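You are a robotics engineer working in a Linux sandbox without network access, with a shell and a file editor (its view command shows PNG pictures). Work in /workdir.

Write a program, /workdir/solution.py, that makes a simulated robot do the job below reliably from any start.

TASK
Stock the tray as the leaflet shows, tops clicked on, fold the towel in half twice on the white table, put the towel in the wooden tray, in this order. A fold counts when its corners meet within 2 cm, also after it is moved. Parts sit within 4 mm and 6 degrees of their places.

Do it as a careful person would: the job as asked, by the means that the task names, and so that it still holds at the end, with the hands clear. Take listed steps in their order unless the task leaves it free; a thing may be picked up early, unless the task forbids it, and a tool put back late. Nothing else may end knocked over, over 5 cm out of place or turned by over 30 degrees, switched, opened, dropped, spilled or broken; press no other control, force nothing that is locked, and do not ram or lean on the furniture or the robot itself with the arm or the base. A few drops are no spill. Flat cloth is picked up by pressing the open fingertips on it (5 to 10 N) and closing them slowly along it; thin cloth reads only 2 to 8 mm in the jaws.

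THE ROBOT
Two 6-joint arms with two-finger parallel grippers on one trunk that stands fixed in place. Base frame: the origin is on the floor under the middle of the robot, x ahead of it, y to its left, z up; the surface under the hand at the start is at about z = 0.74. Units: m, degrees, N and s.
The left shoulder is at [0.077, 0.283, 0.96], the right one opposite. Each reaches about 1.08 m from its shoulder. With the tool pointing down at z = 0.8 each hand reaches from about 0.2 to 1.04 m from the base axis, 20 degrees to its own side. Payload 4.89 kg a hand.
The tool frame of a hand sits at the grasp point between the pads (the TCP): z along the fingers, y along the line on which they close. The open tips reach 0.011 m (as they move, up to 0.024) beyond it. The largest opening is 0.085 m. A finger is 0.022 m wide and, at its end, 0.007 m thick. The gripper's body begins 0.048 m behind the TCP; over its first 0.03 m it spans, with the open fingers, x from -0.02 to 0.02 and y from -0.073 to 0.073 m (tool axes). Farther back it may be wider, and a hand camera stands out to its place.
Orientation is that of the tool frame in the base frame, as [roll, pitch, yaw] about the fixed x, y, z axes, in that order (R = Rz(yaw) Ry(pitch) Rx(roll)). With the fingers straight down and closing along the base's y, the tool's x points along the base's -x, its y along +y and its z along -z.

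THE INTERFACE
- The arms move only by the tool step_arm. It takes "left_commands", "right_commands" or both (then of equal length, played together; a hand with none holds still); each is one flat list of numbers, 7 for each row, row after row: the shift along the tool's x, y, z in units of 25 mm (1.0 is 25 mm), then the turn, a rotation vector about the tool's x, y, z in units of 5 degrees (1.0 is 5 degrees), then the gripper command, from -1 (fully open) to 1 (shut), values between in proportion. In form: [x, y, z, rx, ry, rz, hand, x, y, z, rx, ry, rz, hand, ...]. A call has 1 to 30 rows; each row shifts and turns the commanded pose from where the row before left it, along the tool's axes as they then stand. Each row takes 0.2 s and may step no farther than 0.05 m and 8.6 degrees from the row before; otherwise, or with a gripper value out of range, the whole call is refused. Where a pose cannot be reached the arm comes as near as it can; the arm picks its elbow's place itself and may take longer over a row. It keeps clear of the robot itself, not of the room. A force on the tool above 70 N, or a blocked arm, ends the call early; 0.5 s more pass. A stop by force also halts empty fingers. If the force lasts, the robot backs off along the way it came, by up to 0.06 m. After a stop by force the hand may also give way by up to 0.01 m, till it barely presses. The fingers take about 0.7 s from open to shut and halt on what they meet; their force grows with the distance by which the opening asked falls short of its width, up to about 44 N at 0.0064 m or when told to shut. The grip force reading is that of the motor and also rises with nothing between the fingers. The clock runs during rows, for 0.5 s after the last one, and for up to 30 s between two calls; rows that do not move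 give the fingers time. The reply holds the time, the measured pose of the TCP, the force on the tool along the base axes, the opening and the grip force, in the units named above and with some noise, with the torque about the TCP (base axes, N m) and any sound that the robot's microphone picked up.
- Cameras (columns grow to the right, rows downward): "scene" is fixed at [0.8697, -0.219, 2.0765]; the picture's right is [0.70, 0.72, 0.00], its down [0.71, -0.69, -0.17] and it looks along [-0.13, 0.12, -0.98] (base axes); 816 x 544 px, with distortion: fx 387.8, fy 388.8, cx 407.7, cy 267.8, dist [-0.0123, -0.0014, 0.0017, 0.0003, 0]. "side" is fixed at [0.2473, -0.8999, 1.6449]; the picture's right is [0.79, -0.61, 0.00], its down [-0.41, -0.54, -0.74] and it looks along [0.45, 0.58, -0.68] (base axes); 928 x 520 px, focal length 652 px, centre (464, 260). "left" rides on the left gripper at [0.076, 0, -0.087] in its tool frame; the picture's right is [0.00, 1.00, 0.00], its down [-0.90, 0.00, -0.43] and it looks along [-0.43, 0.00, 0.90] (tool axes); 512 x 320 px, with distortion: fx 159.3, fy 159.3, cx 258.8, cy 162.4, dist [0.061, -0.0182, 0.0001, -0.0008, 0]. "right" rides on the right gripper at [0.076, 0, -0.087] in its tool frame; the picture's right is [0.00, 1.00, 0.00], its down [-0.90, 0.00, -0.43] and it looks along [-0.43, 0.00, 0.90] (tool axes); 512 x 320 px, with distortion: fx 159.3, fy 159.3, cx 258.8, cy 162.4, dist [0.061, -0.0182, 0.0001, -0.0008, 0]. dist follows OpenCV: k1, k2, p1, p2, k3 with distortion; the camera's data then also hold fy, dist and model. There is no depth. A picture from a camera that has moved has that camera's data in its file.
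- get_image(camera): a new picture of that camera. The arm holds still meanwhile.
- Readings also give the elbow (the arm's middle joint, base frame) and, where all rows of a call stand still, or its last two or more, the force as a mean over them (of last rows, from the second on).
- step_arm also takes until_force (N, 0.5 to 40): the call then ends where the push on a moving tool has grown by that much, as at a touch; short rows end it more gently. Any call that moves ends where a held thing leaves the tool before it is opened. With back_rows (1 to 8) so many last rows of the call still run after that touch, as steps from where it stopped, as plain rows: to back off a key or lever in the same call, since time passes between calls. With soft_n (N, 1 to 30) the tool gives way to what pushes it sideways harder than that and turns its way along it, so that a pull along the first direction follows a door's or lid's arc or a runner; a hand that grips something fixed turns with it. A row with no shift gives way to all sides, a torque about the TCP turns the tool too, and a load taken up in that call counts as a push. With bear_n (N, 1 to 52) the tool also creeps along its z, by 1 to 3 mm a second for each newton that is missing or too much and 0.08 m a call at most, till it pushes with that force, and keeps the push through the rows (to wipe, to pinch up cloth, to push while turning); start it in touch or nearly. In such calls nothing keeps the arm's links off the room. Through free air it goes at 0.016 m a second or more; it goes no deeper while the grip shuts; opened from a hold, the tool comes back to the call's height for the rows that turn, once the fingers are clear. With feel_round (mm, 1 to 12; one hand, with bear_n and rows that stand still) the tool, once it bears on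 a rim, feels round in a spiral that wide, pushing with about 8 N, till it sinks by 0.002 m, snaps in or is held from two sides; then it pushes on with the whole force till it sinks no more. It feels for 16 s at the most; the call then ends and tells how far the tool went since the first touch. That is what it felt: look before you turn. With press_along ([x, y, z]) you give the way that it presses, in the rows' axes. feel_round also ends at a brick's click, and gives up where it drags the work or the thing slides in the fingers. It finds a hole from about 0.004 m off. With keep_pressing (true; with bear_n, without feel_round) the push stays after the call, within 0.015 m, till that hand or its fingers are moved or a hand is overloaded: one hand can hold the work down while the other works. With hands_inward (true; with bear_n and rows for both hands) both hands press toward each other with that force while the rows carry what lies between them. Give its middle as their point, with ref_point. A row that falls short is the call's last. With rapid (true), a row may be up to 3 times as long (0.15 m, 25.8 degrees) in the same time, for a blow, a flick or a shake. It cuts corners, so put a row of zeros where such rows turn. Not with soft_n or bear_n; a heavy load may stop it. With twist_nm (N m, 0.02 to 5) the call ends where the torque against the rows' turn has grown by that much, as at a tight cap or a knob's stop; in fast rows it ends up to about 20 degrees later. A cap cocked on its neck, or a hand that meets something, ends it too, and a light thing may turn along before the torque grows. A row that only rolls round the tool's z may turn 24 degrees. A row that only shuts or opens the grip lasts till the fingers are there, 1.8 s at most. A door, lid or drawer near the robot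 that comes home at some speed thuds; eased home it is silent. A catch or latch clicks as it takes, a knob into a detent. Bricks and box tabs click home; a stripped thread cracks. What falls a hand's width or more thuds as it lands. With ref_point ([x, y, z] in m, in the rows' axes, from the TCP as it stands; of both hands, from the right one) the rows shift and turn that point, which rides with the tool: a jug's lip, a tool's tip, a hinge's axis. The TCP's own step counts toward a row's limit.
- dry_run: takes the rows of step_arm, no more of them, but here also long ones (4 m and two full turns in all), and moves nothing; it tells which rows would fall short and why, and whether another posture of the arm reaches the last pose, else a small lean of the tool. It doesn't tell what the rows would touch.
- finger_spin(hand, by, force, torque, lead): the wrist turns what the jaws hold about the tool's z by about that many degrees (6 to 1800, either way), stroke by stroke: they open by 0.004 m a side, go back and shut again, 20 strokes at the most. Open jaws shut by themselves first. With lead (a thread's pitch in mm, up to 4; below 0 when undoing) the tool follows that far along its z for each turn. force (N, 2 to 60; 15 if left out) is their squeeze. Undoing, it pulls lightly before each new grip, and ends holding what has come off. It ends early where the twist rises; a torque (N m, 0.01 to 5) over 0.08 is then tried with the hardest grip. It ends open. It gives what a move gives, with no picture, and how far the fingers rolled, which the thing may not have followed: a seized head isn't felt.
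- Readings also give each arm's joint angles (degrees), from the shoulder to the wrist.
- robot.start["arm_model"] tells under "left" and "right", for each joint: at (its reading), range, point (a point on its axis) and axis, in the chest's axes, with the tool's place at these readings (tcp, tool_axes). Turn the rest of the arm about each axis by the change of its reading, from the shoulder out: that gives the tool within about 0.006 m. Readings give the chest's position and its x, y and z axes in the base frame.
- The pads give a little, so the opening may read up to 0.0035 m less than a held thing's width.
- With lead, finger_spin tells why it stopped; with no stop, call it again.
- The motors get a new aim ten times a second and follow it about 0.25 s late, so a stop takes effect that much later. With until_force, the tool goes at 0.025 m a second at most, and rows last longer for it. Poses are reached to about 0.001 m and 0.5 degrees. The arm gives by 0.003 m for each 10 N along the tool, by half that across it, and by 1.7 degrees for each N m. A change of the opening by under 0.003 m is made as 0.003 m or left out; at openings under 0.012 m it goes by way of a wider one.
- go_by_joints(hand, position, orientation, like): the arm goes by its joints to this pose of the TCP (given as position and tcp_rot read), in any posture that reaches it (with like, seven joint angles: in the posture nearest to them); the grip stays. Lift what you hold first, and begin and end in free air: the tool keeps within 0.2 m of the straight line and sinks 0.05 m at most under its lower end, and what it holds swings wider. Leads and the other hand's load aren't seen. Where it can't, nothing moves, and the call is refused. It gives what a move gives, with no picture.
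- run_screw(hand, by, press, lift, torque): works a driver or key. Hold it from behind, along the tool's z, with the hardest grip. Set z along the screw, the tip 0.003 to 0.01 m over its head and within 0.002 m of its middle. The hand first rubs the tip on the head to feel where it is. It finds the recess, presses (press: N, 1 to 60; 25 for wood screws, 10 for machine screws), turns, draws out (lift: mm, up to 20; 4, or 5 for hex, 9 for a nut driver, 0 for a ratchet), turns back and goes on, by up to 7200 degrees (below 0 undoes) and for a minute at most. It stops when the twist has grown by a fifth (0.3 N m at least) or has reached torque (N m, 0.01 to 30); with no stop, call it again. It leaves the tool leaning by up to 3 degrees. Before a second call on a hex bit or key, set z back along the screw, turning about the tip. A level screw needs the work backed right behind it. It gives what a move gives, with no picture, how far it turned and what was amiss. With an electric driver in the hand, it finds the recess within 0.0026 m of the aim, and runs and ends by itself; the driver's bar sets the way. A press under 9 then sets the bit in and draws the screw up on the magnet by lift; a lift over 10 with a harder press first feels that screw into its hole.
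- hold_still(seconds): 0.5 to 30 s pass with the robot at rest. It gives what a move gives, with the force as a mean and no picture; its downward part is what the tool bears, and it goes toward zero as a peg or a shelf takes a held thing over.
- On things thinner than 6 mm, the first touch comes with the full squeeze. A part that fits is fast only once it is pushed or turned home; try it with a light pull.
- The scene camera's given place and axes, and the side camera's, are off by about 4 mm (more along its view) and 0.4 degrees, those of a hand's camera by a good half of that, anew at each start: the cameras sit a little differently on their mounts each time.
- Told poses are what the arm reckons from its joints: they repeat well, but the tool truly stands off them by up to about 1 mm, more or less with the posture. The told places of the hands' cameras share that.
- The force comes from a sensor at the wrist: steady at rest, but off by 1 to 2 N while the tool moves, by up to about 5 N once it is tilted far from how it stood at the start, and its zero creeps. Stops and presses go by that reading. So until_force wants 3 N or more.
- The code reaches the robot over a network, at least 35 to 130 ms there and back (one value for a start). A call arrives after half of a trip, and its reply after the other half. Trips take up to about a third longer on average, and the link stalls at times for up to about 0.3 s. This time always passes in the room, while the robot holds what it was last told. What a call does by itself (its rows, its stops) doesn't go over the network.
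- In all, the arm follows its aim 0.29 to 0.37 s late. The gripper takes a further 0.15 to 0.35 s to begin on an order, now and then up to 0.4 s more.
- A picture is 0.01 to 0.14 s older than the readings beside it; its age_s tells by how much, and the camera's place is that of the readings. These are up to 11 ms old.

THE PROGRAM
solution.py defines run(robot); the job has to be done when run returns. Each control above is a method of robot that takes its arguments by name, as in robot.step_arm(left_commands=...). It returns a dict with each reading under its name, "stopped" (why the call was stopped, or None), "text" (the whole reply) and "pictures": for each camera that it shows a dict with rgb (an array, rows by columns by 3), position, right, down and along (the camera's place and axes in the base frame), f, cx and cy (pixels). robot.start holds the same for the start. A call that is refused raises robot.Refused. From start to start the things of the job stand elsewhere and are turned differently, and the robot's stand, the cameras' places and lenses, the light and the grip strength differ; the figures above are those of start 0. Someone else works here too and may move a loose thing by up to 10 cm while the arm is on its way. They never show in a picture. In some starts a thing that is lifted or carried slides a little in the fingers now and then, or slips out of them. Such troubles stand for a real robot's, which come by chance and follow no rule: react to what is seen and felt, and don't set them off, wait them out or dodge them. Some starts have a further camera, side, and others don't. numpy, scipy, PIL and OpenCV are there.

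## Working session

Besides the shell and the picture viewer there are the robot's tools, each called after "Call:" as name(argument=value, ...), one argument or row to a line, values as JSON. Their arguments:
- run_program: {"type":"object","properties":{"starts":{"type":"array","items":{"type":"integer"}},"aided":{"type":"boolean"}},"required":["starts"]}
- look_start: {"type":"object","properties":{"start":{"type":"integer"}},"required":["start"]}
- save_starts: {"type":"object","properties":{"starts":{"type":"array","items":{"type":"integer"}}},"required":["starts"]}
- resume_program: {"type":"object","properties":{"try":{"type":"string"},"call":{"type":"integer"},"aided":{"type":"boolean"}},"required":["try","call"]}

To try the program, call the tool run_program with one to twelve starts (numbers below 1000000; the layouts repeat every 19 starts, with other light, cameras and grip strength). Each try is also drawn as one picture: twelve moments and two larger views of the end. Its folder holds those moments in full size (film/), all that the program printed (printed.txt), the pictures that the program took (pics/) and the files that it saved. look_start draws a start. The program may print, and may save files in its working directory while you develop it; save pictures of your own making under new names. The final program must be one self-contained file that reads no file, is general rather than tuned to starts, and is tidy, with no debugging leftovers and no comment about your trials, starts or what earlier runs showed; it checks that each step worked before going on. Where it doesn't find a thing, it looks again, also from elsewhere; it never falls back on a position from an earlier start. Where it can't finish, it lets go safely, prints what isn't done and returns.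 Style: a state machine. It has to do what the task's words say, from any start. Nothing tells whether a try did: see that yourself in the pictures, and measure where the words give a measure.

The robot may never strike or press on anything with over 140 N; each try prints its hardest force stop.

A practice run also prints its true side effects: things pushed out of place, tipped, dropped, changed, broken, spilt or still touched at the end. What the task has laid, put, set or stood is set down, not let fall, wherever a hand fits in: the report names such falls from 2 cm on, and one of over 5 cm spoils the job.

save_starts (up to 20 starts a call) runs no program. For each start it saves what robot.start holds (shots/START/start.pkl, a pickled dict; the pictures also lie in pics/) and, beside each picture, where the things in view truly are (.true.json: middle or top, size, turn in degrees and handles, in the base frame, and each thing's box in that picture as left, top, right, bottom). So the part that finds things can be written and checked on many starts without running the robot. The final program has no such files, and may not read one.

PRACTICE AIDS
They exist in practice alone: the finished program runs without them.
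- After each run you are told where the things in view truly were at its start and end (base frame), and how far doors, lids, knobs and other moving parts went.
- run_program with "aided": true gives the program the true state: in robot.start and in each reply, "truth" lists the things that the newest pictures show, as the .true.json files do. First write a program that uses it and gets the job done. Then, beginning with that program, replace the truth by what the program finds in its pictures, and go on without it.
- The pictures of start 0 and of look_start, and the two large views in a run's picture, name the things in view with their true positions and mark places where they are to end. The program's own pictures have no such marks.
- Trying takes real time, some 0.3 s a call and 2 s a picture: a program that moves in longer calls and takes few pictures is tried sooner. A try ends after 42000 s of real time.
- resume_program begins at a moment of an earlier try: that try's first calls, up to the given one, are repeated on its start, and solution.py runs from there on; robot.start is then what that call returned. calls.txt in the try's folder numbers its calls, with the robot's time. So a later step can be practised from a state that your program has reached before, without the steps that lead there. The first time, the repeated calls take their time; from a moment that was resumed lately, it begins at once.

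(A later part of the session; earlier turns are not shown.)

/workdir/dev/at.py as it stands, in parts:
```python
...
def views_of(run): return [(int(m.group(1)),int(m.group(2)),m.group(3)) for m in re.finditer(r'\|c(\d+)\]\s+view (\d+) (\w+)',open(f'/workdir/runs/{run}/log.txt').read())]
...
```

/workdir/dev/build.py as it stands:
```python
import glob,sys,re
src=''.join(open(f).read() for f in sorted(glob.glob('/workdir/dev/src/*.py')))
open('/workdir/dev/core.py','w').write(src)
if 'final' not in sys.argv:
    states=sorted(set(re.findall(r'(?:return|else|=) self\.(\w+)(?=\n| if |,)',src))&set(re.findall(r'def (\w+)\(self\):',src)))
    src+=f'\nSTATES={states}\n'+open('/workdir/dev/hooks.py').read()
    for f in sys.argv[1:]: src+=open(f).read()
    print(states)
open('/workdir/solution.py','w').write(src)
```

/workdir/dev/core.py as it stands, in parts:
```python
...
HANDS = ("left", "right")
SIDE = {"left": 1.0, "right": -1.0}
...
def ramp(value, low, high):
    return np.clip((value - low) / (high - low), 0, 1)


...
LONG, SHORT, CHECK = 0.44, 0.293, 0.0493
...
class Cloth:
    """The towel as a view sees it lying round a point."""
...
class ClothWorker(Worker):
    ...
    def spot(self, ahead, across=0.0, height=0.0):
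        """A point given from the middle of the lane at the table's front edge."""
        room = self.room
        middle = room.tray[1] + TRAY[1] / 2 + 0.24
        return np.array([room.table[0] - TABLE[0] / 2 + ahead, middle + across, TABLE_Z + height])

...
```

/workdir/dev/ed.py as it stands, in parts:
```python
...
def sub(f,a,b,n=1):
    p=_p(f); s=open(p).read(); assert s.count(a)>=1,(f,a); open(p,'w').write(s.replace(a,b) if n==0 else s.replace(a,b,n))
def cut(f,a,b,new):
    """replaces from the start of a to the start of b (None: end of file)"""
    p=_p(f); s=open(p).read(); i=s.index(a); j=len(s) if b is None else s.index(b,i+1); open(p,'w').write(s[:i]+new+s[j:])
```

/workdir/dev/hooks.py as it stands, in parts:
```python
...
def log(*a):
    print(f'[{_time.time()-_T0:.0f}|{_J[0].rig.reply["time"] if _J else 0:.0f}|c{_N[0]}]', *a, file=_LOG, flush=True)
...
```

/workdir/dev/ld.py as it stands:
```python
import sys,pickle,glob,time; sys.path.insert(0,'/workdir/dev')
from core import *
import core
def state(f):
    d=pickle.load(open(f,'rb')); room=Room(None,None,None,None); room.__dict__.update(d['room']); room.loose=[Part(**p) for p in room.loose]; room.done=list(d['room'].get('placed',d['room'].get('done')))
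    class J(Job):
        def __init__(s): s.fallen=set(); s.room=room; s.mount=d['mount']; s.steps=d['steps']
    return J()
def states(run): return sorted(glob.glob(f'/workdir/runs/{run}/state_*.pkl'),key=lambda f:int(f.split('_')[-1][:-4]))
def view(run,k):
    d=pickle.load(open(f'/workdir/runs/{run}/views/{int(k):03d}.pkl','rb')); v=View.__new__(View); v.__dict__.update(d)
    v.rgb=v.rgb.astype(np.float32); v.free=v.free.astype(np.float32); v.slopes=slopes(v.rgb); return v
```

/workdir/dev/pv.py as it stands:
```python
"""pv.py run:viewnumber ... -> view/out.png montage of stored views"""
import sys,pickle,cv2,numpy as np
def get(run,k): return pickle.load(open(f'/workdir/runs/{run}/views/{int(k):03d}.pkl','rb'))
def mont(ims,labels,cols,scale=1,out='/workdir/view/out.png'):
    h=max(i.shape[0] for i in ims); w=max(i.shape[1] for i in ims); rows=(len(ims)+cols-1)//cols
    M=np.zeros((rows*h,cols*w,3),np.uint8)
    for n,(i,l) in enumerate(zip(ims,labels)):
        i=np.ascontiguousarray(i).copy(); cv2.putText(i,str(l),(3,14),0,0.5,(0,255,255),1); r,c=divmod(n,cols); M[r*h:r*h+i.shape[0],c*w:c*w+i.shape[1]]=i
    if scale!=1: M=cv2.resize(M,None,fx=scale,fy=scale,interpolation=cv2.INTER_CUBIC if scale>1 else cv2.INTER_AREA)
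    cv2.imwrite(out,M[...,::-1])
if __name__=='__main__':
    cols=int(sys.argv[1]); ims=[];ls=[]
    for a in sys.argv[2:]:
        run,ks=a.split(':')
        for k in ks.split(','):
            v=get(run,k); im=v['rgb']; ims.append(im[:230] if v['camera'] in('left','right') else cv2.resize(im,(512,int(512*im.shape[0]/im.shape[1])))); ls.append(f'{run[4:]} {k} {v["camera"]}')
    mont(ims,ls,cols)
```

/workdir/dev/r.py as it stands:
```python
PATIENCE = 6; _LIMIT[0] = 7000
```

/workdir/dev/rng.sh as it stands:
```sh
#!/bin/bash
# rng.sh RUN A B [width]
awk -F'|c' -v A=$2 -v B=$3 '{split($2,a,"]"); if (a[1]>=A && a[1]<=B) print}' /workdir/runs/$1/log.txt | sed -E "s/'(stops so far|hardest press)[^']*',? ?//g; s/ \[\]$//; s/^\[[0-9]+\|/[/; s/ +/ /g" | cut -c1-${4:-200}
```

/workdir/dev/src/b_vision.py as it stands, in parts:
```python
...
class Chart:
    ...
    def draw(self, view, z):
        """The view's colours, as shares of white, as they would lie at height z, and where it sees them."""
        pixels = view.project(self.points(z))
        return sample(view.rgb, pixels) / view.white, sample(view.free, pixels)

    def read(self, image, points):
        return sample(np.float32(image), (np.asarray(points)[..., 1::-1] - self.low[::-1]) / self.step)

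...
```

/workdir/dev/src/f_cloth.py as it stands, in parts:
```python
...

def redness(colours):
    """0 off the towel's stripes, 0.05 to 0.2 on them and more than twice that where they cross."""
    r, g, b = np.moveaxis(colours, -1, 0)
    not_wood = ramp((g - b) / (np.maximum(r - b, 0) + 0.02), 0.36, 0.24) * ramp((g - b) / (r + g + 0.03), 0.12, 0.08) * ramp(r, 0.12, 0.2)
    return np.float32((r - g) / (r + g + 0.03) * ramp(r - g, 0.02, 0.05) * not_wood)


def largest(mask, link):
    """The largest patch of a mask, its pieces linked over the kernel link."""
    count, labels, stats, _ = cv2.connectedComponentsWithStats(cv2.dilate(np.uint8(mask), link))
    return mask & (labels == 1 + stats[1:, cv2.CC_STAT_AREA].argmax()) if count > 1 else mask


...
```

View /workdir/view/out.png

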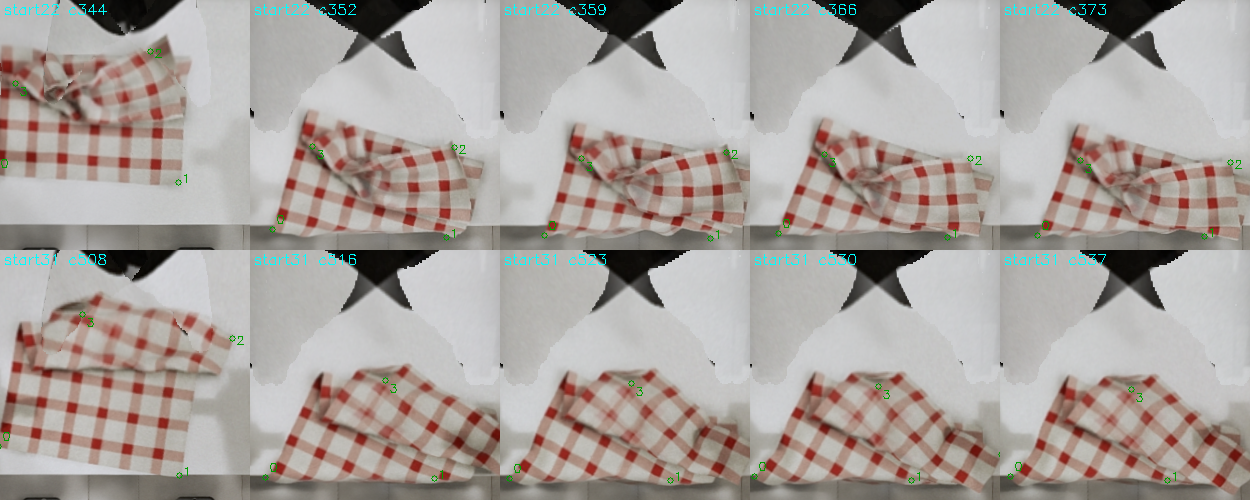

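```bash
cd /workdir && cat > dev/rd.py <<'E'
"""rd.py cols run:call,... -> colour and redness of the two hand views after the call"""
import sys,re; sys.path.insert(0,'/workdir/dev')
from ld import *
import pv
from at import views_of
ims=[];ls=[]
for a in sys.argv[2:]:
    run,cs=a.split(':'); V=views_of(run); J=state(states(run)[-1])
    for c in map(int,cs.split(',')):
        for cc,k,cam in [v for v in V if v[0]>c and v[2] in HANDS][:2]:
            v=view(run,k); p=J.spot(0.03,0.146*SIDE[cam],0.001); C=Cloth(v,p); col,seen=C.chart.draw(v,C.z)
            print(run,k,cam,'white',np.round(v.white,1))
            ims.append(np.ascontiguousarray(np.uint8(np.clip(col*200,0,255))[::-1,::-1])); ls.append(f'{run[4:]} v{k} {cam}')
            r=np.uint8(np.clip(C.red*800,0,255)); im=np.dstack([r,r,np.uint8(np.where(seen>.5,r,120))]); ims.append(np.ascontiguousarray(im[::-1,::-1])); ls.append('')
pv.mont(ims,ls,int(sys.argv[1]))
E
python dev/rd.py 4 023_start22:344 023_start31:508; sed -n 1,110p dev/src/b_vision.py
```

```text
023_start22 73 left white [215. 217. 206.]
023_start22 74 right white [233. 231. 222.]
023_start31 124 left white [195. 193. 181.]
023_start31 125 right white [229. 211. 192.]


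# ---------------------------------------------------------------- pictures

def sample(image, pixels):
    """Bilinear samples of an image at pixels (..., 2); zero outside."""
    flat = np.reshape(pixels, (-1, 2)).astype(np.float32)
    values = cv2.remap(image, np.resize(flat, (len(flat) // 512 + 1, 512, 2)), None, cv2.INTER_LINEAR)
    return values.reshape(-1, *image.shape[2:])[:len(flat)].reshape(np.shape(pixels)[:-1] + image.shape[2:])


def slopes(rgb):
    smooth = cv2.GaussianBlur(np.float32(rgb @ [0.3, 0.4, 0.3]), (0, 0), 0.6)
    return np.dstack([cv2.Sobel(smooth, cv2.CV_32F, *d, scale=1 / 8) for d in ((1, 0), (0, 1))])


def table_white(rgb):
    """The colour of the lit table: that of the picture's bright, nearly grey pixels."""
    pixels = rgb[::3, ::3].reshape(-1, 3)
    grey = pixels[np.ptp(pixels, axis=1) <= 0.22 * pixels.max(axis=1)]
    level = grey.min(axis=1)
    return np.median(grey[level >= np.percentile(level, 75)], axis=0) + 1 if len(grey) else np.full(3, 200.0)


def tints(colours):
    """How much each colour, given as a share of the table's white, looks like each material."""
    r, g, b = np.moveaxis(colours, -1, 0)
    top = colours.max(axis=-1) + 0.03
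    hue = (g - b) / (np.maximum(r - b, 0) + 0.02)
    return {"wood": ramp((r - b) / top, 0.2, 0.35) * ramp(hue, 0.2, 0.33) * ramp(hue, 0.95, 0.8),
            "towel": ramp((r - g) / top, 0.08, 0.18) * ramp(hue, 0.36, 0.24),
            "oil": ramp((g - b) / top, 0.15, 0.35) * ramp(hue, 0.8, 1.0),
            "vinegar": ramp((r - g) / top, 0.2, 0.35) * ramp(hue, 0.25, 0.1),
            "black": ramp(top, 0.5, 0.3) * ramp(np.ptp(colours, axis=-1), 0.17, 0.09)}


class View:
    """A picture with its camera. mount: the camera's shift (m) and turn (rad) from where it is told to be."""

    def __init__(self, picture, mount):
        self.rgb = picture["rgb"].astype(np.float32)
        self.told = np.array(picture["position"]), np.array([picture[k] for k in ("right", "down", "along")])
        self.focal = np.array([picture["f"], picture.get("fy", picture["f"])])
        self.middle = np.array([picture["cx"], picture["cy"]])
        self.dist = np.zeros(5) if picture.get("dist") is None else np.array(picture["dist"], float)
        self.free = np.ones(self.rgb.shape[:2], np.float32)
        self.slopes, self.white = slopes(self.rgb), table_white(self.rgb)
        self.remount(mount)

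    def remount(self, mount):
        position, axes = self.told
        self.position = position + mount[:3] @ axes
        self.axes = Rotation.from_rotvec(mount[3:]).as_matrix() @ axes

    def project(self, points):
        c = (points - self.position) @ self.axes.T
        x, y = (np.clip(c[..., k] / np.maximum(c[..., 2], 1e-3), -2, 2) for k in (0, 1))
        k1, k2, p1, p2, k3 = self.dist
        r2 = np.minimum(x * x + y * y, 4.0)
        bulge = 1 + r2 * (k1 + r2 * (k2 + r2 * k3))
        bent = x * bulge + 2 * p1 * x * y + p2 * (r2 + 2 * x * x), y * bulge + 2 * p2 * x * y + p1 * (r2 + 2 * y * y)
        return np.stack(bent, -1) * self.focal + self.middle

    def rays(self, pixels):
        flat = (np.reshape(pixels, (-1, 1, 2)) - self.middle) / self.focal
        xy = cv2.undistortPoints(flat, np.eye(3), self.dist)[:, 0]
        return unit(np.c_[xy, np.ones(len(xy))] @ self.axes).reshape(*np.shape(pixels)[:-1], 3)

    def tinted(self, tint):
        """The view with no edges but those of what has this tint."""
        view = copy.copy(self)
        view.slopes = slopes(np.dstack([100 - 100 * tints(self.rgb / self.white)[tint]] * 3))
        return view

    def sees(self, points):
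        return sample(self.free, self.project(points)) > 0.9

    def hide(self, spheres):
        """Marks what these spheres cover as unseen."""
        for *centre, radius in spheres:
            sight = centre - self.position
            if sight @ self.axes[2] > radius:
                rim = centre + radius * circle(14) @ frame(sight).T
                cv2.fillConvexPoly(self.free, np.round(self.project(rim)).astype(np.int32), 0.0)

    def normals(self, points, tangents):
        pixels = self.project(points)
        return pixels, unit(self.project(points + 1e-4 * tangents) - pixels)[..., ::-1] * [1, -1]

    def agreement(self, outline, shifts):
        """How well an outline, moved by each shift, runs along the picture's edges (up to 1).

        An outline is its points, its tangents and the side on which it is lighter (zeros if that is not known)."""
        points, tangents, lighter = outline
        pixels, n = self.normals(points, tangents)
        sign = np.sign(((self.project(points + 1e-4 * lighter) - pixels) * n).sum(1)) * lighter.any(axis=1)
        pixels = self.project(points + shifts[:, None])
        free, g = sample(self.free, pixels), sample(self.slopes, pixels)
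        across, along = g[..., 0] * n[:, 0] + g[..., 1] * n[:, 1], g[..., 0] * n[:, 1] - g[..., 1] * n[:, 0]
        power = across ** 2 + along ** 2
        score = np.where(sign, sign * across / (np.sqrt(power) + 6), 0.6 * (across ** 2 - along ** 2) / (power + 6))
        weight = np.where(sign, 2 / max(np.count_nonzero(sign), 12), 1 / max(np.sum(sign == 0), 30))
        return (score * free) @ weight / np.maximum(free @ weight, 0.7 * weight.sum() + 1e-9)

    def nearest_edges(self, pixels, normals, reach):
        """Where, along each normal, the clearest edge lies, and how far it is to be trusted."""
        steps = np.arange(-reach - 1, reach + 1.01, 0.5)
        line = pixels[:, None] + normals[:, None] * steps[:, None]
        values = sample(self.rgb, line)
        values = (values[:, :-2] + 2 * values[:, 1:-1] + values[:, 2:]) / 4
```

View /workdir/view/out.png

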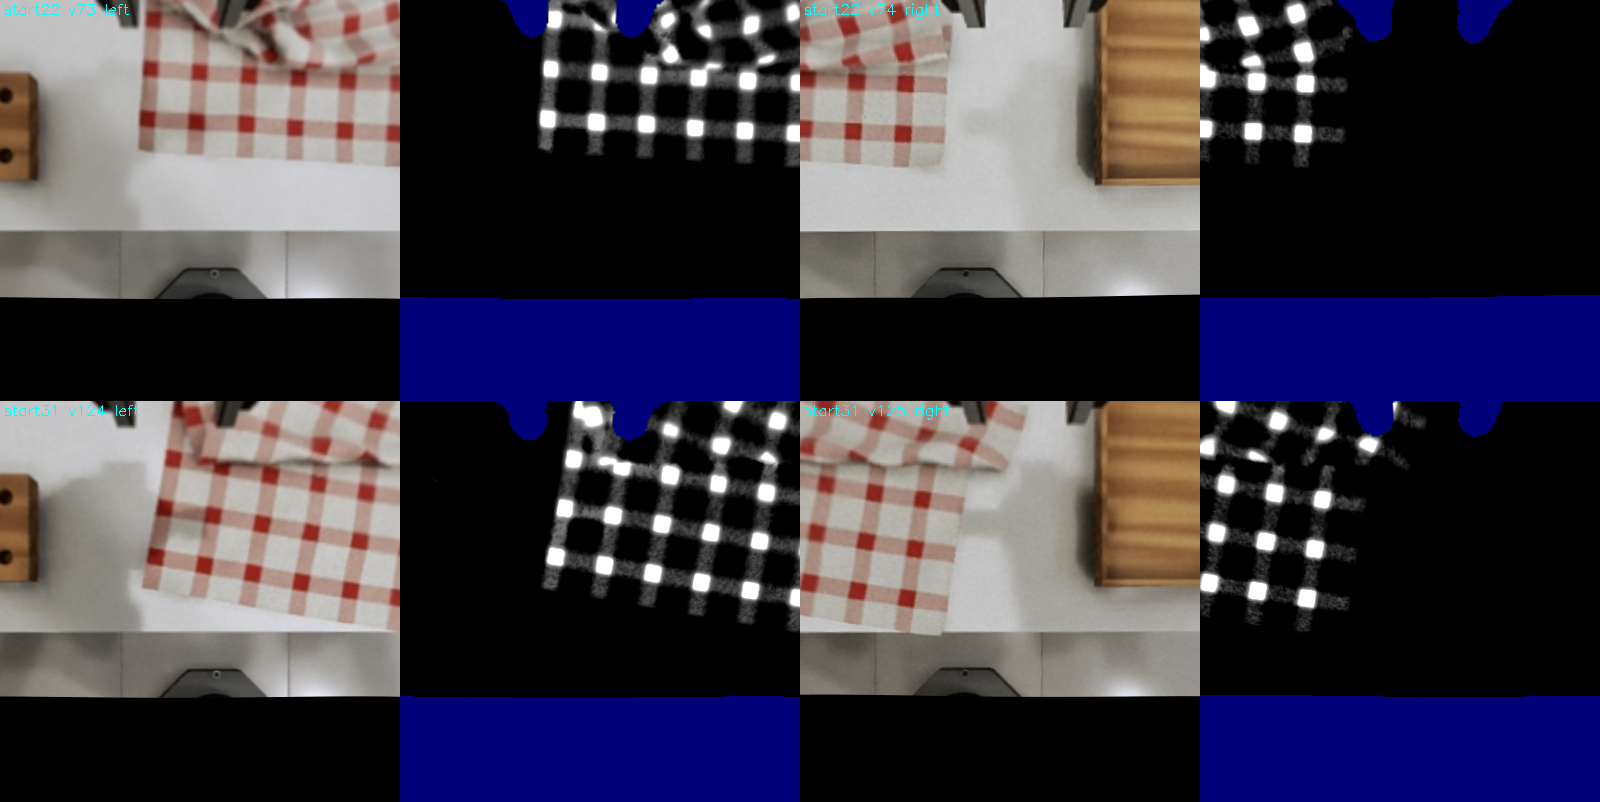

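```bash
cd /workdir && cat > dev/t_col.py <<'E'
import sys,re; sys.path.insert(0,'/workdir/dev')
from ld import *
from at import views_of
import os
def uv(c): r,g,b=np.moveaxis(c,-1,0); return np.stack([(r-g)/(r+g+.03),(g-b)/(r+g+.03)],-1)
for d in sorted(glob.glob('/workdir/runs/0[12]*_start*')):
    run=os.path.basename(d)
    if run[:3] not in('017','023') or not os.path.exists(d+'/log.txt'): continue
    cs=[int(m.group(1)) for m in re.finditer(r'\|c(\d+)\] STATE take_edge',open(d+'/log.txt').read())]
    if not cs: continue
    V=views_of(run); J=state(states(run)[-1])
    for cc,k,cam in [v for v in V if v[0]>cs[0] and v[2] in HANDS][:2]:
        v=view(run,k); C=Cloth(v,J.spot(0.03,0.146*SIDE[cam],0.001)); col,seen=C.chart.draw(v,C.z); col=cv2.GaussianBlur(col,(0,0),1.5)
        X=C.crossings; S=[];W=[]
        for i,a in enumerate(X):
            for b in X[:i]:
                dd=np.linalg.norm(a-b)
                if abs(dd-CHECK)<.003: S.append((a+b)/2)
                if abs(dd-CHECK*1.414)<.003: W.append((a+b)/2)
        if len(S)<3 or len(W)<2: continue
        f=lambda P: np.median(uv(C.chart.read(col,np.array(P))),0)
        s,w,x=f(S),f(W),f(X); U=uv(col); wood=U[(U[...,1]>.1)&(U[...,0]>.05)&(seen>.5)&(col[...,0]>.2)]
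        n=np.std((uv(C.chart.draw(v,C.z)[0])-U)[(np.abs(U).max(-1)<.03)&(col[...,1]>.7)],axis=0)
        p=lambda a:' '.join(f'{1000*t:4.0f}' for t in a)
        print(f'{run:12s}{cam[0]} white {p(w)} | stripe {p(s)} | s-w {p(s-w)} | cross {p(x)} | noise {p(n)} | wood',*( [p(np.percentile(wood[:,0],[5,95])),p(np.percentile(wood[:,1],[5,95])),p(np.percentile(wood[:,1]/wood[:,0],[1,50]))] if len(wood)>500 else []))
E
python dev/t_col.py; sed -n '/^class Chart/,/^def /p' dev/src/b_vision.py; grep -n "def towel_mask" -A16 dev/src/c_parts.py
```

```text
017_start0  l white    5   13 | stripe  105   20 | s-w  101    7 | cross  558   21 | noise    1    1 | wood  149  227  128  185  697  855
017_start0  r white    5   14 | stripe  104   21 | s-w  100    8 | cross  563   22 | noise    2    1 | wood  143  187  130  159  770  884
017_start11 l white    6   18 | stripe  110   33 | s-w  104   16 | cross  570   33 | noise    1    1 | wood  159  241  133  195  703  826
017_start11 r white   10   19 | stripe  116   34 | s-w  107   14 | cross  588   38 | noise    2    2 | wood  151  206  137  170  729  863
017_start14 l white    1    8 | stripe   87   13 | s-w   86    5 | cross  502   15 | noise    2    2 | wood  149  201  120  160  670  816
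017_start15 l white    7   12 | stripe   97   31 | s-w   90   18 | cross  510   34 | noise    1    1 | wood  147  216  122  176  692  818
017_start15 r white    6   14 | stripe   96   32 | s-w   90   17 | cross  558   29 | noise    1    1 | wood  128  195  134  162  746  888
017_start18 l white    3   11 | stripe  101   26 | s-w   98   15 | cross  576   27 | noise    2    2 | wood  138  218  126  190  710  898
017_start18 r white    2   15 | stripe   99   29 | s-w   97   14 | cross  564   29 | noise    2    2 | wood  137  188  135  165  777  930
017_start2  l white    2   13 | stripe   96   31 | s-w   93   18 | cross  534   31 | noise    1    1 | wood  125  202  125  188  811  928
017_start2  r white    4   15 | stripe   96   32 | s-w   92   16 | cross  538   27 | noise    1    1 | wood  130  179  134  161  820  945
017_start4  l white    1   16 | stripe   84   37 | s-w   83   21 | cross  521   35 | noise    1    1 | wood  129  219  130  192  705  912
017_start4  r white    6   15 | stripe   88   36 | s-w   83   21 | cross  545   36 | noise    2    2 | wood  117  191  142  171  808  977
017_start8  l white    2   18 | stripe  112   24 | s-w  110    7 | cross  595   27 | noise    1    1 | wood  139  208  129  176  694  895
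017_start8  r white    5   21 | stripe  109   23 | s-w  104    2 | cross  561   28 | noise    2    2 | wood  143  189  135  165  761  905
017_start9  l white    7   21 | stripe  106   35 | s-w   99   14 | cross  602   33 | noise    2    2 | wood  141  237  128  203  702  887
017_start9  r white    7   17 | stripe  107   35 | s-w  101   18 | cross  552   34 | noise    1    1 | wood  143  196  139  170  788  917
023_start19 l white    2   13 | stripe  102   26 | s-w   99   12 | cross  560   23 | noise    1    1 | wood  140  212  125  177  642  869
023_start19 r white    3   17 | stripe  100   29 | s-w   97   12 | cross  564   25 | noise    1    1 | wood  133  186  129  158  768  893
023_start20 l white    3   14 | stripe   98   19 | s-w   95    5 | cross  553   20 | noise    2    1 | wood  142  214  128  176  598  858
023_start20 r white    2   12 | stripe   92   20 | s-w   89    8 | cross  535   20 | noise    1    1 | wood  121  179  127  155  774  921
023_start22 l white    4   10 | stripe   93   33 | s-w   89   23 | cross  554   34 | noise    1    1 | wood  136  210  126  188  761  895
023_start22 r white    4   16 | stripe   84   37 | s-w   80   21 | cross  546   36 | noise    2    1 | wood  104  183  139  168  834 1036
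023_start25 l white    1   16 | stripe   98   31 | s-w   97   15 | cross  572   33 | noise    2    1 | wood  125  221  129  202  766  927
023_start25 r white    3   12 | stripe   94   28 | s-w   91   15 | cross  540   25 | noise    1    1 | wood  127  180  131  159  795  933
023_start26 l white    4   11 | stripe   96   28 | s-w   92   17 | cross  557   30 | noise    2    2 | wood  138  214  128  190  743  886
023_start26 r white    5   17 | stripe   94   29 | s-w   89   12 | cross  559   30 | noise    2    2 | wood  122  186  135  163  787  939
023_start27 l white    3    8 | stripe   93   16 | s-w   90    8 | cross  525   16 | noise    1    1 | wood  140  198  123  164  702  858
023_start27 r white    4   13 | stripe   98   19 | s-w   95    7 | cross  569   20 | noise    1    1 | wood  128  185  130  158  769  893
023_start29 l white    3   17 | stripe  102   29 | s-w   99   12 | cross  560   33 | noise    1    1 | wood  140  213  126  185  750  874
023_start29 r white    9   11 | stripe  100   27 | s-w   92   16 | cross  554   27 | noise    2    2 | wood  135  190  129  159  749  880
023_start31 l white    4   14 | stripe   88   40 | s-w   84   26 | cross  521   39 | noise    1    1 | wood  132  220  127  191  711  886
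023_start31 r white   13   31 | stripe   93   48 | s-w   80   17 | cross  578   46 | noise    2    2 | wood  119  197  144  175  795  986
023_start32 l white    2   11 | stripe  100   18 | s-w   98    7 | cross  543   16 | noise    2    1 | wood  154  224  124  178  673  829
023_start32 r white    6   14 | stripe  104   23 | s-w   99    9 | cross  558   26 | noise    2    1 | wood  138  196  128  158  740  854
023_start35 l white    4   14 | stripe  101   20 | s-w   97    6 | cross  531   21 | noise    1    1 | wood  142  203  123  178  773  888
023_start35 r white   -0   11 | stripe   97   20 | s-w   97    9 | cross  566   15 | noise    2    2 | wood  133  177  128  158  781  925
023_start37 l white    2    6 | stripe   86   13 | s-w   84    7 | cross  546   16 | noise    2    2 | wood  137  194  122  170  732  877
023_start37 r white    4   10 | stripe   85   16 | s-w   81    6 | cross  545   19 | noise    2    1 | wood  116  173  119  149  754  922
class Chart:
    """A level grid over a part of the room; rows run along x, columns along y."""

    def __init__(self, low, high, step):
        self.low, self.step = np.array(low[:2], float), step
        self.xy = np.stack(np.meshgrid(*[np.arange(a, b, step) for a, b in zip(self.low, high)], indexing="ij"), -1)

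    def points(self, z):
        return np.dstack([self.xy, np.full(self.xy.shape[:2], z)])

    def draw(self, view, z):
        """The view's colours, as shares of white, as they would lie at height z, and where it sees them."""
        pixels = view.project(self.points(z))
        return sample(view.rgb, pixels) / view.white, sample(view.free, pixels)

    def read(self, image, points):
        return sample(np.float32(image), (np.asarray(points)[..., 1::-1] - self.low[::-1]) / self.step)

    def kernel(self, reach):
        a = np.arange(-round(reach / self.step), round(reach / self.step) + 1) * self.step
        return np.stack(np.meshgrid(a, a, indexing="ij"), -1)

    def disc(self, radius):
        return np.uint8(np.linalg.norm(self.kernel(radius), axis=-1) <= radius)

    def around(self, image, outer, inner=-1.0):
        """The mean of the image over a disc or ring about each cell."""
        r = np.linalg.norm(self.kernel(outer), axis=-1)
        return mean_under(image, (r <= outer) & (r > inner))

    def near(self, point, radius):
        return np.linalg.norm(self.xy - point[:2], axis=-1) < radius

    def route(self, toll, start, goal):
        """The smoothed points of the way between two points on which the least toll is paid."""
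        xy, toll = self.xy.reshape(-1, 2), toll.ravel()
        tree = cKDTree(xy)
        i, j = tree.query_pairs(2.3 * self.step, output_type="ndarray").T
        graph = coo_matrix((np.linalg.norm(xy[i] - xy[j], axis=1) * (toll[i] + toll[j]), (i, j)), (len(xy), len(xy)))
        cells, last = [tree.query(start[:2])[1]], tree.query(goal[:2])[1]
        onward = csgraph.dijkstra(graph, directed=False, indices=last, return_predecessors=True)[1]
        while cells[-1] != last:
            cells.append(onward[cells[-1]])
        return np.vstack([start[:2], gaussian_filter1d(xy[cells], 1.2, axis=0, mode="nearest"), goal[:2]])

    def peaks(self, score, count=1, gap=0.0):
        score, found = score.copy(), []
        for _ in range(count):
            k = np.unravel_index(score.argmax(), score.shape)
            found.append((score[k], self.xy[k]))
            score[self.near(self.xy[k], gap)] = -np.inf
        return found


# ---------------------------------------------------------------- the table and what stands fast on it

def rectangle(size, count):
207:def towel_mask(chart, views, z):
208-    """Where the checked cloth lies."""
209-    def checks(view):
210-        colours, seen = chart.draw(view, z)
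211-        red = np.uint8(tints(colours)["towel"] > 0.5)
212-        return cv2.morphologyEx(red, cv2.MORPH_CLOSE, chart.disc(0.025)), ramp(chart.around(seen, 0.015), 0.8, 1)
213-
214-    mask = cv2.morphologyEx(np.uint8(blend(chart, views, checks) > 0.45), cv2.MORPH_OPEN, chart.disc(0.008))
215-    count, labels, stats, _ = cv2.connectedComponentsWithStats(mask)
216-    return labels == 1 + stats[1:, cv2.CC_STAT_AREA].argmax() if count > 1 else mask > 0
```

```bash
cd /workdir && cp -r dev/src dev/src_old8 && grep -n '"towel"' dev/src/*.py; python - <<'E'
import sys; sys.path.insert(0,'dev'); from ed import *
cut('f_cloth.py','def redness','def largest','')
sub('b_vision.py','def tints(colours):','''def redness(colours):
    """0 off the towel's stripes, 0.05 to 0.2 on them and more than twice that where they cross."""
    r, g, b = np.moveaxis(colours, -1, 0)
    red, yellow = (r - g) / (r + g + 0.03), (g - b) / (r + g + 0.03)
    not_wood = ramp((yellow - 0.02) / np.maximum(red, 0.01), 0.5, 0.35) * ramp(yellow, 0.12, 0.08) * ramp(r, 0.12, 0.2)
    return np.float32(red * ramp(r - g, 0.02, 0.05) * not_wood)


def tints(colours):''')
sub('b_vision.py','ramp((r - g) / top, 0.08, 0.18) * ramp(hue, 0.36, 0.24)','ramp(redness(colours), 0.04, 0.09)')
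E
cat dev/ed.py; python dev/build.py dev/r.py; python dev/rd.py 4 023_start22:344 023_start31:508
```

```text
dev/src/b_vision.py:31:            "towel": ramp((r - g) / top, 0.08, 0.18) * ramp(hue, 0.36, 0.24),
dev/src/c_parts.py:211:        red = np.uint8(tints(colours)["towel"] > 0.5)
def _p(f): return '/workdir/dev/src/'+(f if f.endswith('.py') else f+'.py')
def sub(f,a,b,n=1):
    p=_p(f); s=open(p).read(); assert s.count(a)>=1,(f,a); open(p,'w').write(s.replace(a,b) if n==0 else s.replace(a,b,n))
def cut(f,a,b,new):
    """replaces from the start of a to the start of b (None: end of file)"""
    p=_p(f); s=open(p).read(); i=s.index(a); j=len(s) if b is None else s.index(b,i+1); open(p,'w').write(s[:i]+new+s[j:])
['calibrate', 'check', 'check_fold', 'check_tray', 'choose', 'drag', 'fetch', 'finish', 'fit', 'fold_over', 'gather', 'hand_over', 'hang', 'lay_diagonal', 'lay_out', 'leave_flat', 'make_room', 'overview', 'pick', 'recover', 'regroup', 'spread', 'stocked', 'stow', 'survey', 'swap', 'take_edge', 'take_flap', 'take_tip', 'turn_over', 'turn_round', 'uncover']
023_start22 73 left white [215. 217. 206.]
023_start22 74 right white [233. 231. 222.]
023_start31 124 left white [195. 193. 181.]
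023_start31 125 right white [229. 211. 192.]
```

View /workdir/view/out.png

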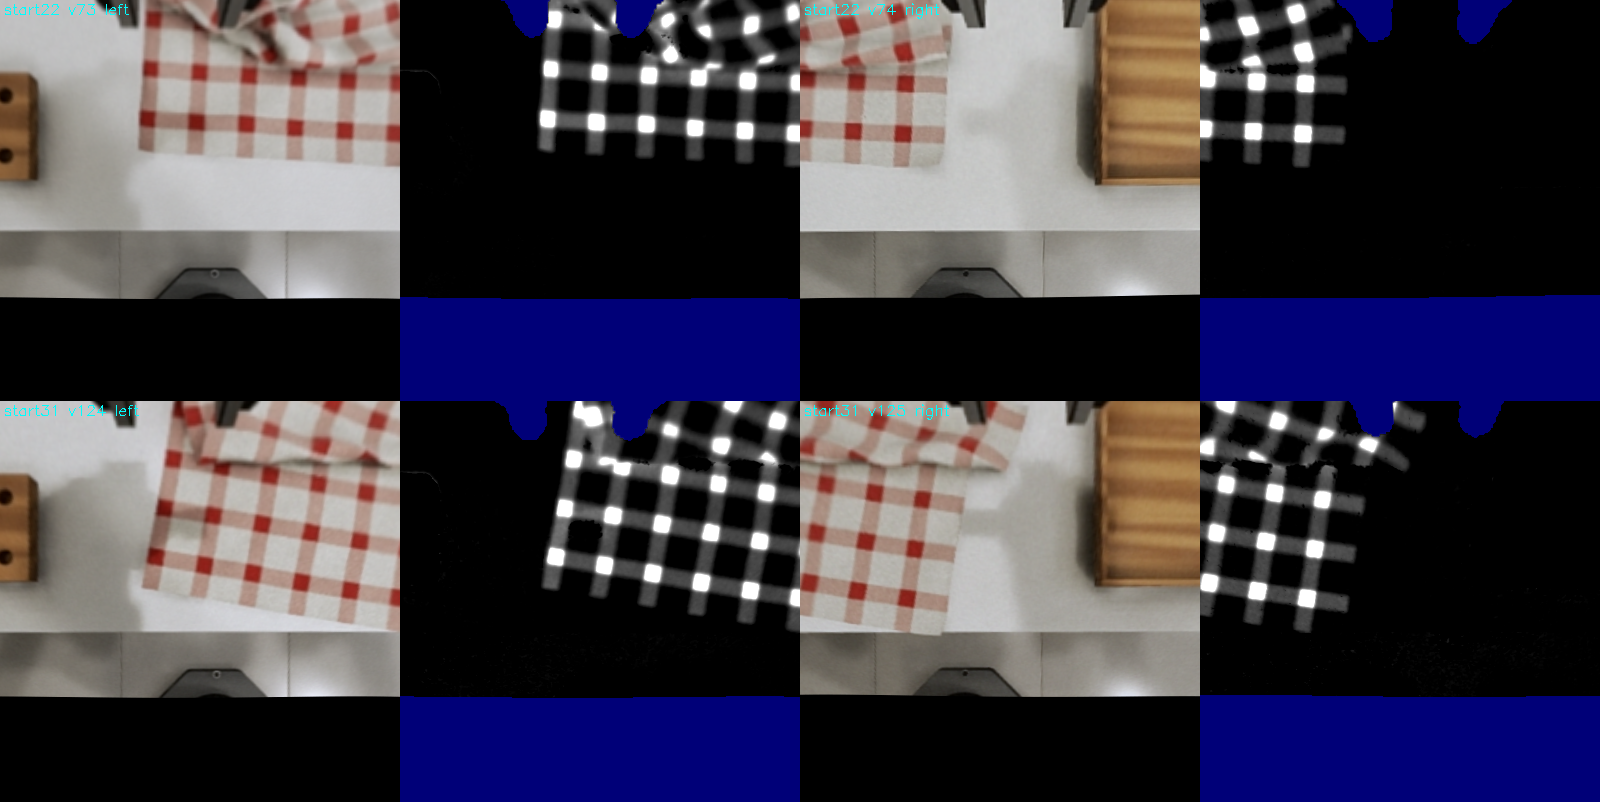

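```bash
cd /workdir && python - <<'E'
import sys; sys.path.insert(0,'dev'); from ed import *
sub('b_vision.py','''            "towel": ramp(redness(colours), 0.04, 0.09),\n''','')
sub('c_parts.py','tints(colours)["towel"] > 0.5','redness(colours) > 0.062')
E
dev/rng.sh 023_start27 359 385 230 | grep -v "view " | head -30; echo; dev/rng.sh 023_start20 739 756 230 | grep -v "view " | head -20
```

```text
[749|c359] TRUE [[43,-61,5],[116,-3,1],[190,162,41],[238,-81,21]]
[749|c359] STATE take_edge
[749|c360] step_arm 9 L [490.2, 237.8, 939.2] F[0.3, -0.8, -0.9] w29.5 R [489.6, -101.5, 940.1] F[0.2, 0.0, 0.6] w30.0 
[752|c362] corner 135 [470, 151, 741] (0.039, 0.0305) flaw 91 c1 err [-30, 87, 0]
[752|c362] corner 225 [429, 10, 741] (0.0305, 0.0075) flaw 0 c0 err [2, 4, -4]
[752|c362] TROUBLE in take_edge the towel's near edge does not lie as it should
[752|c362] TROUBLE in take_edge the towel's near edge does not lie as it should
[752|c362] STATE regroup
[752|c363] step_arm 1 L [490.0, 237.7, 949.9] F[0.0, -0.3, -0.4] w29.5 R [489.6, -101.5, 950.8] F[-0.2, -0.2, -0.2] w30.0 
[753|c363] STATE gather
[753|c364] step_arm 4 L [584.4, 287.4, 1039.8] F[0.3, -0.8, -0.5] w85.2 R [584.9, -153.2, 1039.4] F[-0.8, 0.0, 0.2] w84.7 
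[755|c368] step_arm 10 L [544.3, 68.2, 890.8] F[-0.4, 0.2, -0.1] w85.2 R [359.2, -499.4, 1149.6] F[-0.5, 0.2, 0.1] w84.7 
[759|c369] step_arm 3 L [544.4, 69.1, 816.8] F[-0.1, -0.5, 0.1] w70.3 
[760|c370] step_arm 17 {'until_force': 4} L [544.8, 68.9, 757.9] F[-0.4, -0.8, 1.6] w70.3 
[764|c371] step_arm 11 {'bear_n': 7} L [545.5, 68.9, 765.9] F[-1.4, -0.1, 7.0] w3.1 
[770|c371] pinch left True [544, 69] 3.1
[770|c371] STATE hang
[770|c372] step_arm 30 L [731.1, 130.5, 1576.2] F[-0.6, -1.4, -2.7] w2.9 R [604.1, 19.9, 1188.4] F[1.7, -0.9, 1.5] w84.7 
[776|c373] step_arm 3 L [730.8, 130.5, 1576.3] F[-0.7, -1.0, -3.1] w2.9 R [603.7, 20.1, 1188.5] F[1.7, -1.0, 1.9] w84.7 
[778|c374] TRUE [[316,35,716],[346,54,795],[450,143,710],[383,-11,793]] L:c1[36, -9, -5]
[778|c374] STATE take_tip
[778|c376] step_arm 8 R [627.3, 105.6, 1429.1] F[1.5, 0.5, 0.8] w84.7 
[780|c378] step_arm 6 R [655.1, 44.7, 1430.2] F[1.7, 0.2, 1.3] w84.7 
[782|c380] step_arm 6 R [708.0, 7.0, 1429.9] F[1.6, -1.4, 1.7] w84.7 
[784|c381] lowest_end ([831, 194, 1455], 110, 'c2 err [-4, -15, 5]') [47, 44, 41]
[784|c381] TROUBLE in take_tip the end of the hanging towel is out of reach
[784|c381] TROUBLE in take_tip the end of the hanging towel is out of reach
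[784|c381] STATE regroup
[784|c382] step_arm 1 L [730.8, 130.4, 1576.3] F[-0.5, -1.4, -3.0] w2.9 R [707.9, 7.1, 1429.9] F[1.7, -1.0, 1.6] w84.7 
[786|c382] STATE hang

[1560|c739] step_arm 1 L [639.1, 289.6, 950.2] F[0.1, 0.0, 0.2] w30.1 R [640.0, -51.0, 949.8] F[0.2, 1.1, 0.1] w30.4 
[1561|c739] STATE gather
[1561|c740] step_arm 4 L [734.6, 339.6, 1039.9] F[-0.3, -0.1, 0.4] w85.1 R [734.0, -100.8, 1039.9] F[0.3, 1.0, 0.4] w84.7 
[1563|c744] step_arm 13 L [721.4, 145.2, 890.0] F[-0.1, 0.4, 1.2] w85.1 R [360.2, -499.8, 1150.6] F[1.7, 1.1, 0.5] w84.7 
[1567|c745] step_arm 3 L [722.0, 145.2, 816.1] F[-0.2, 0.5, 1.0] w70.3 
[1568|c746] step_arm 17 {'until_force': 4} L [722.3, 145.1, 758.3] F[-0.1, 0.3, 2.7] w70.3 
[1573|c747] step_arm 11 {'bear_n': 7} L [722.2, 145.5, 766.2] F[-0.4, 0.6, 6.5] w3.2 
[1582|c747] pinch left True [722, 145] 3.2
[1582|c747] STATE hang
[1582|c748] step_arm 30 L [732.4, 177.3, 1577.0] F[0.4, 1.6, -1.6] w3.2 R [608.7, 66.7, 1188.3] F[0.8, -1.5, 0.2] w84.7 
[1589|c749] step_arm 2 L [732.4, 177.4, 1577.0] F[0.5, 1.7, -1.7] w3.2 R [608.7, 66.6, 1188.3] F[1.5, -1.5, 0.1] w84.7 
[1590|c750] TRUE [[220,125,693],[286,3,725],[231,30,702],[197,-20,711]] L:c2[98, -23, 75]
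[1590|c750] STATE take_tip
[1590|c752] step_arm 6 R [630.2, 146.4, 1329.8] F[-0.1, -0.1, 0.5] w84.7 
[1592|c754] step_arm 6 R [658.8, 89.2, 1329.4] F[0.2, -1.0, -0.2] w84.7 
[1594|c756] step_arm 6 R [715.0, 53.2, 1329.0] F[2.1, -2.1, -0.3] w84.7 
```

```bash
cd /workdir && grep -v "step_arm\|view " runs/023_start36/log.txt | cut -c1-260 | sed -n 1,200p | grep -n "salt" | head -50
```

```text
3:[95|40|c25]   inventory [('oil', [445.2, 514.7], 0.68), ('vinegar', [824.9, 256.8], 0.65), ('pepper', [588.2, 489.1], 0.83), ('top', [748.2, 222.0], 0.55), ('top', [818.4, 374.7], 0.55), ('salt', [442.8, 268.8], 0.44), ('pourer', [559.1, 342.6], 0.56), ('poure
48:[690|299|c142] STATE choose [('salt', 2)]
49:[690|299|c142] STATE pick [('salt', 2)]
50:[706|308|c147]   examine right salt False [442.8, 268.8, 740.0] dir 0 score 0.44 err [-54.2, 203.8, 9.0] tilt 90
51:[706|308|c147] TROUBLE in pick the salt is not where it was
52:[706|308|c147] STATE recover [('salt', 2)]
53:[708|309|c148] STATE survey [('salt', 2)]
54:[777|340|c170]   examine left salt False [415.0, 466.0, 740.0] dir 0 score 0.08 err [-82.0, 401.0, 9.0] tilt 90
55:[787|346|c174]   examine left salt False [386.4, -63.6, 740.0] dir 0 score 0.07 err [-110.6, -128.6, 9.0] tilt 90
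56:[796|350|c178]   examine left salt False [386.4, -27.6, 740.0] dir 0 score 0.07 err [-110.6, -92.6, 9.0] tilt 90
58:[796|350|c178] STATE uncover [('salt', 2)]
61:[1132|395|c193] STATE survey [('salt', 2)]
62:[1183|421|c214]   examine left salt False [505.8, 184.9, 740.0] dir 0 score 0.14 err [8.8, 119.9, 9.0] tilt 90
63:[1193|426|c218]   examine left salt False [414.9, 466.9, 740.0] dir 0 score 0.08 err [-82.1, 401.9, 9.0] tilt 90
64:[1208|434|c223]   examine left salt False [916.0, 174.2, 740.0] dir 0 score 0.02 err [419.0, 109.2, 9.0] tilt 90
66:[1208|434|c223] STATE choose [('salt', 2)]
67:[1208|434|c223] TROUBLE in choose no salt is to be seen
68:[1208|434|c223] STATE recover [('salt', 2)]
69:[1210|435|c224] STATE survey [('salt', 2)]
70:[1277|454|c241]   inventory [('pepper', [588.0, 488.8], 0.83), ('top', [818.4, 374.8], 0.59), ('top', [748.0, 221.8], 0.56), ('salt', [810.5, -154.6], 0.37)] tray [ 0.5687 -0.3151  0.1561] table [ 0.734  -0.0202] {'left': [0.2, 1.4, -0.8, 1.7, 7.5, 0.7], 'righ
71:[1277|454|c241] STATE choose [('salt', 2)]
72:[1277|454|c241] STATE make_room [('salt', 2)]
73:[1277|454|c241] STATE drag [('salt', 2)]
75:[1356|503|c249] STATE survey [('salt', 2)]
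76:[1422|522|c267]   inventory [('pepper', [587.8, 488.8], 0.82), ('top', [748.2, 222.0], 0.56), ('top', [818.4, 375.0], 0.56), ('salt', [793.7, -126.8], 0.39)] tray [ 0.5687 -0.3151  0.1561] table [ 0.734  -0.0202] {'left': [0.2, 1.4, -0.8, 1.7, 7.5, 0.7], 'righ
77:[1422|522|c267] STATE choose [('salt', 2)]
78:[1422|522|c267] STATE make_room [('salt', 2)]
79:[1422|522|c267] STATE drag [('salt', 2)]
81:[1504|572|c275] STATE survey [('salt', 2)]
82:[1572|594|c295]   inventory [('pepper', [587.8, 489.2], 0.84), ('top', [818.4, 374.8], 0.57), ('top', [748.2, 221.9], 0.57), ('salt', [794.2, -130.3], 0.41)] tray [ 0.5687 -0.3151  0.1561] table [ 0.734  -0.0202] {'left': [0.2, 1.4, -0.8, 1.7, 7.5, 0.7], 'righ
83:[1572|594|c295] STATE choose [('salt', 2)]
84:[1572|594|c295] STATE make_room [('salt', 2)]
85:[1572|594|c295] STATE drag [('salt', 2)]
87:[1655|644|c304] STATE survey [('salt', 2)]
88:[1719|662|c322]   inventory [('pepper', [588.0, 489.0], 0.83), ('top', [818.6, 374.8], 0.57), ('top', [748.2, 222.0], 0.57), ('salt', [795.1, -105.3], 0.37)] tray [ 0.5687 -0.3151  0.1561] table [ 0.734  -0.0202] {'left': [0.2, 1.4, -0.8, 1.7, 7.5, 0.7], 'righ
89:[1719|662|c322] STATE choose [('salt', 2)]
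90:[1719|662|c322] STATE fetch [('salt', 2)]
91:[1781|704|c330]   examine left salt True [779.2, -163.6, 760.0] dir -19 score 0.46 err [310.6, -238.3, -1.0] tilt 90
92:[1798|715|c334] TROUBLE in fetch the salt is not in the jaws
93:[1798|715|c334] STATE recover [('salt', 2)]
94:[1800|716|c335] STATE survey [('salt', 2)]
95:[1863|737|c354]   inventory [('pepper', [588.0, 488.8], 0.83), ('top', [818.6, 375.0], 0.58), ('top', [748.2, 222.0], 0.58), ('salt', [795.7, -136.1], 0.38)] tray [ 0.5687 -0.3151  0.1561] table [ 0.734  -0.0202] {'left': [0.2, 1.4, -0.8, 1.7, 7.5, 0.7], 'righ
96:[1863|737|c354] STATE choose [('salt', 2)]
97:[1863|737|c354] STATE make_room [('salt', 2)]
98:[1863|737|c354] STATE drag [('salt', 2)]
100:[1937|780|c361] STATE survey [('salt', 2)]
101:[1998|800|c380]   inventory [('pepper', [587.8, 489.0], 0.84), ('top', [818.5, 374.7], 0.57), ('top', [748.2, 222.0], 0.57), ('salt', [796.7, -137.5], 0.38)] tray [ 0.5687 -0.3151  0.1561] table [ 0.734  -0.0202] {'left': [0.2, 1.4, -0.8, 1.7, 7.5, 0.7], 'righ
102:[1998|800|c380] STATE choose [('salt', 2)]
103:[1998|800|c380] STATE make_room [('salt', 2)]
104:[1998|800|c380] STATE drag [('salt', 2)]
```

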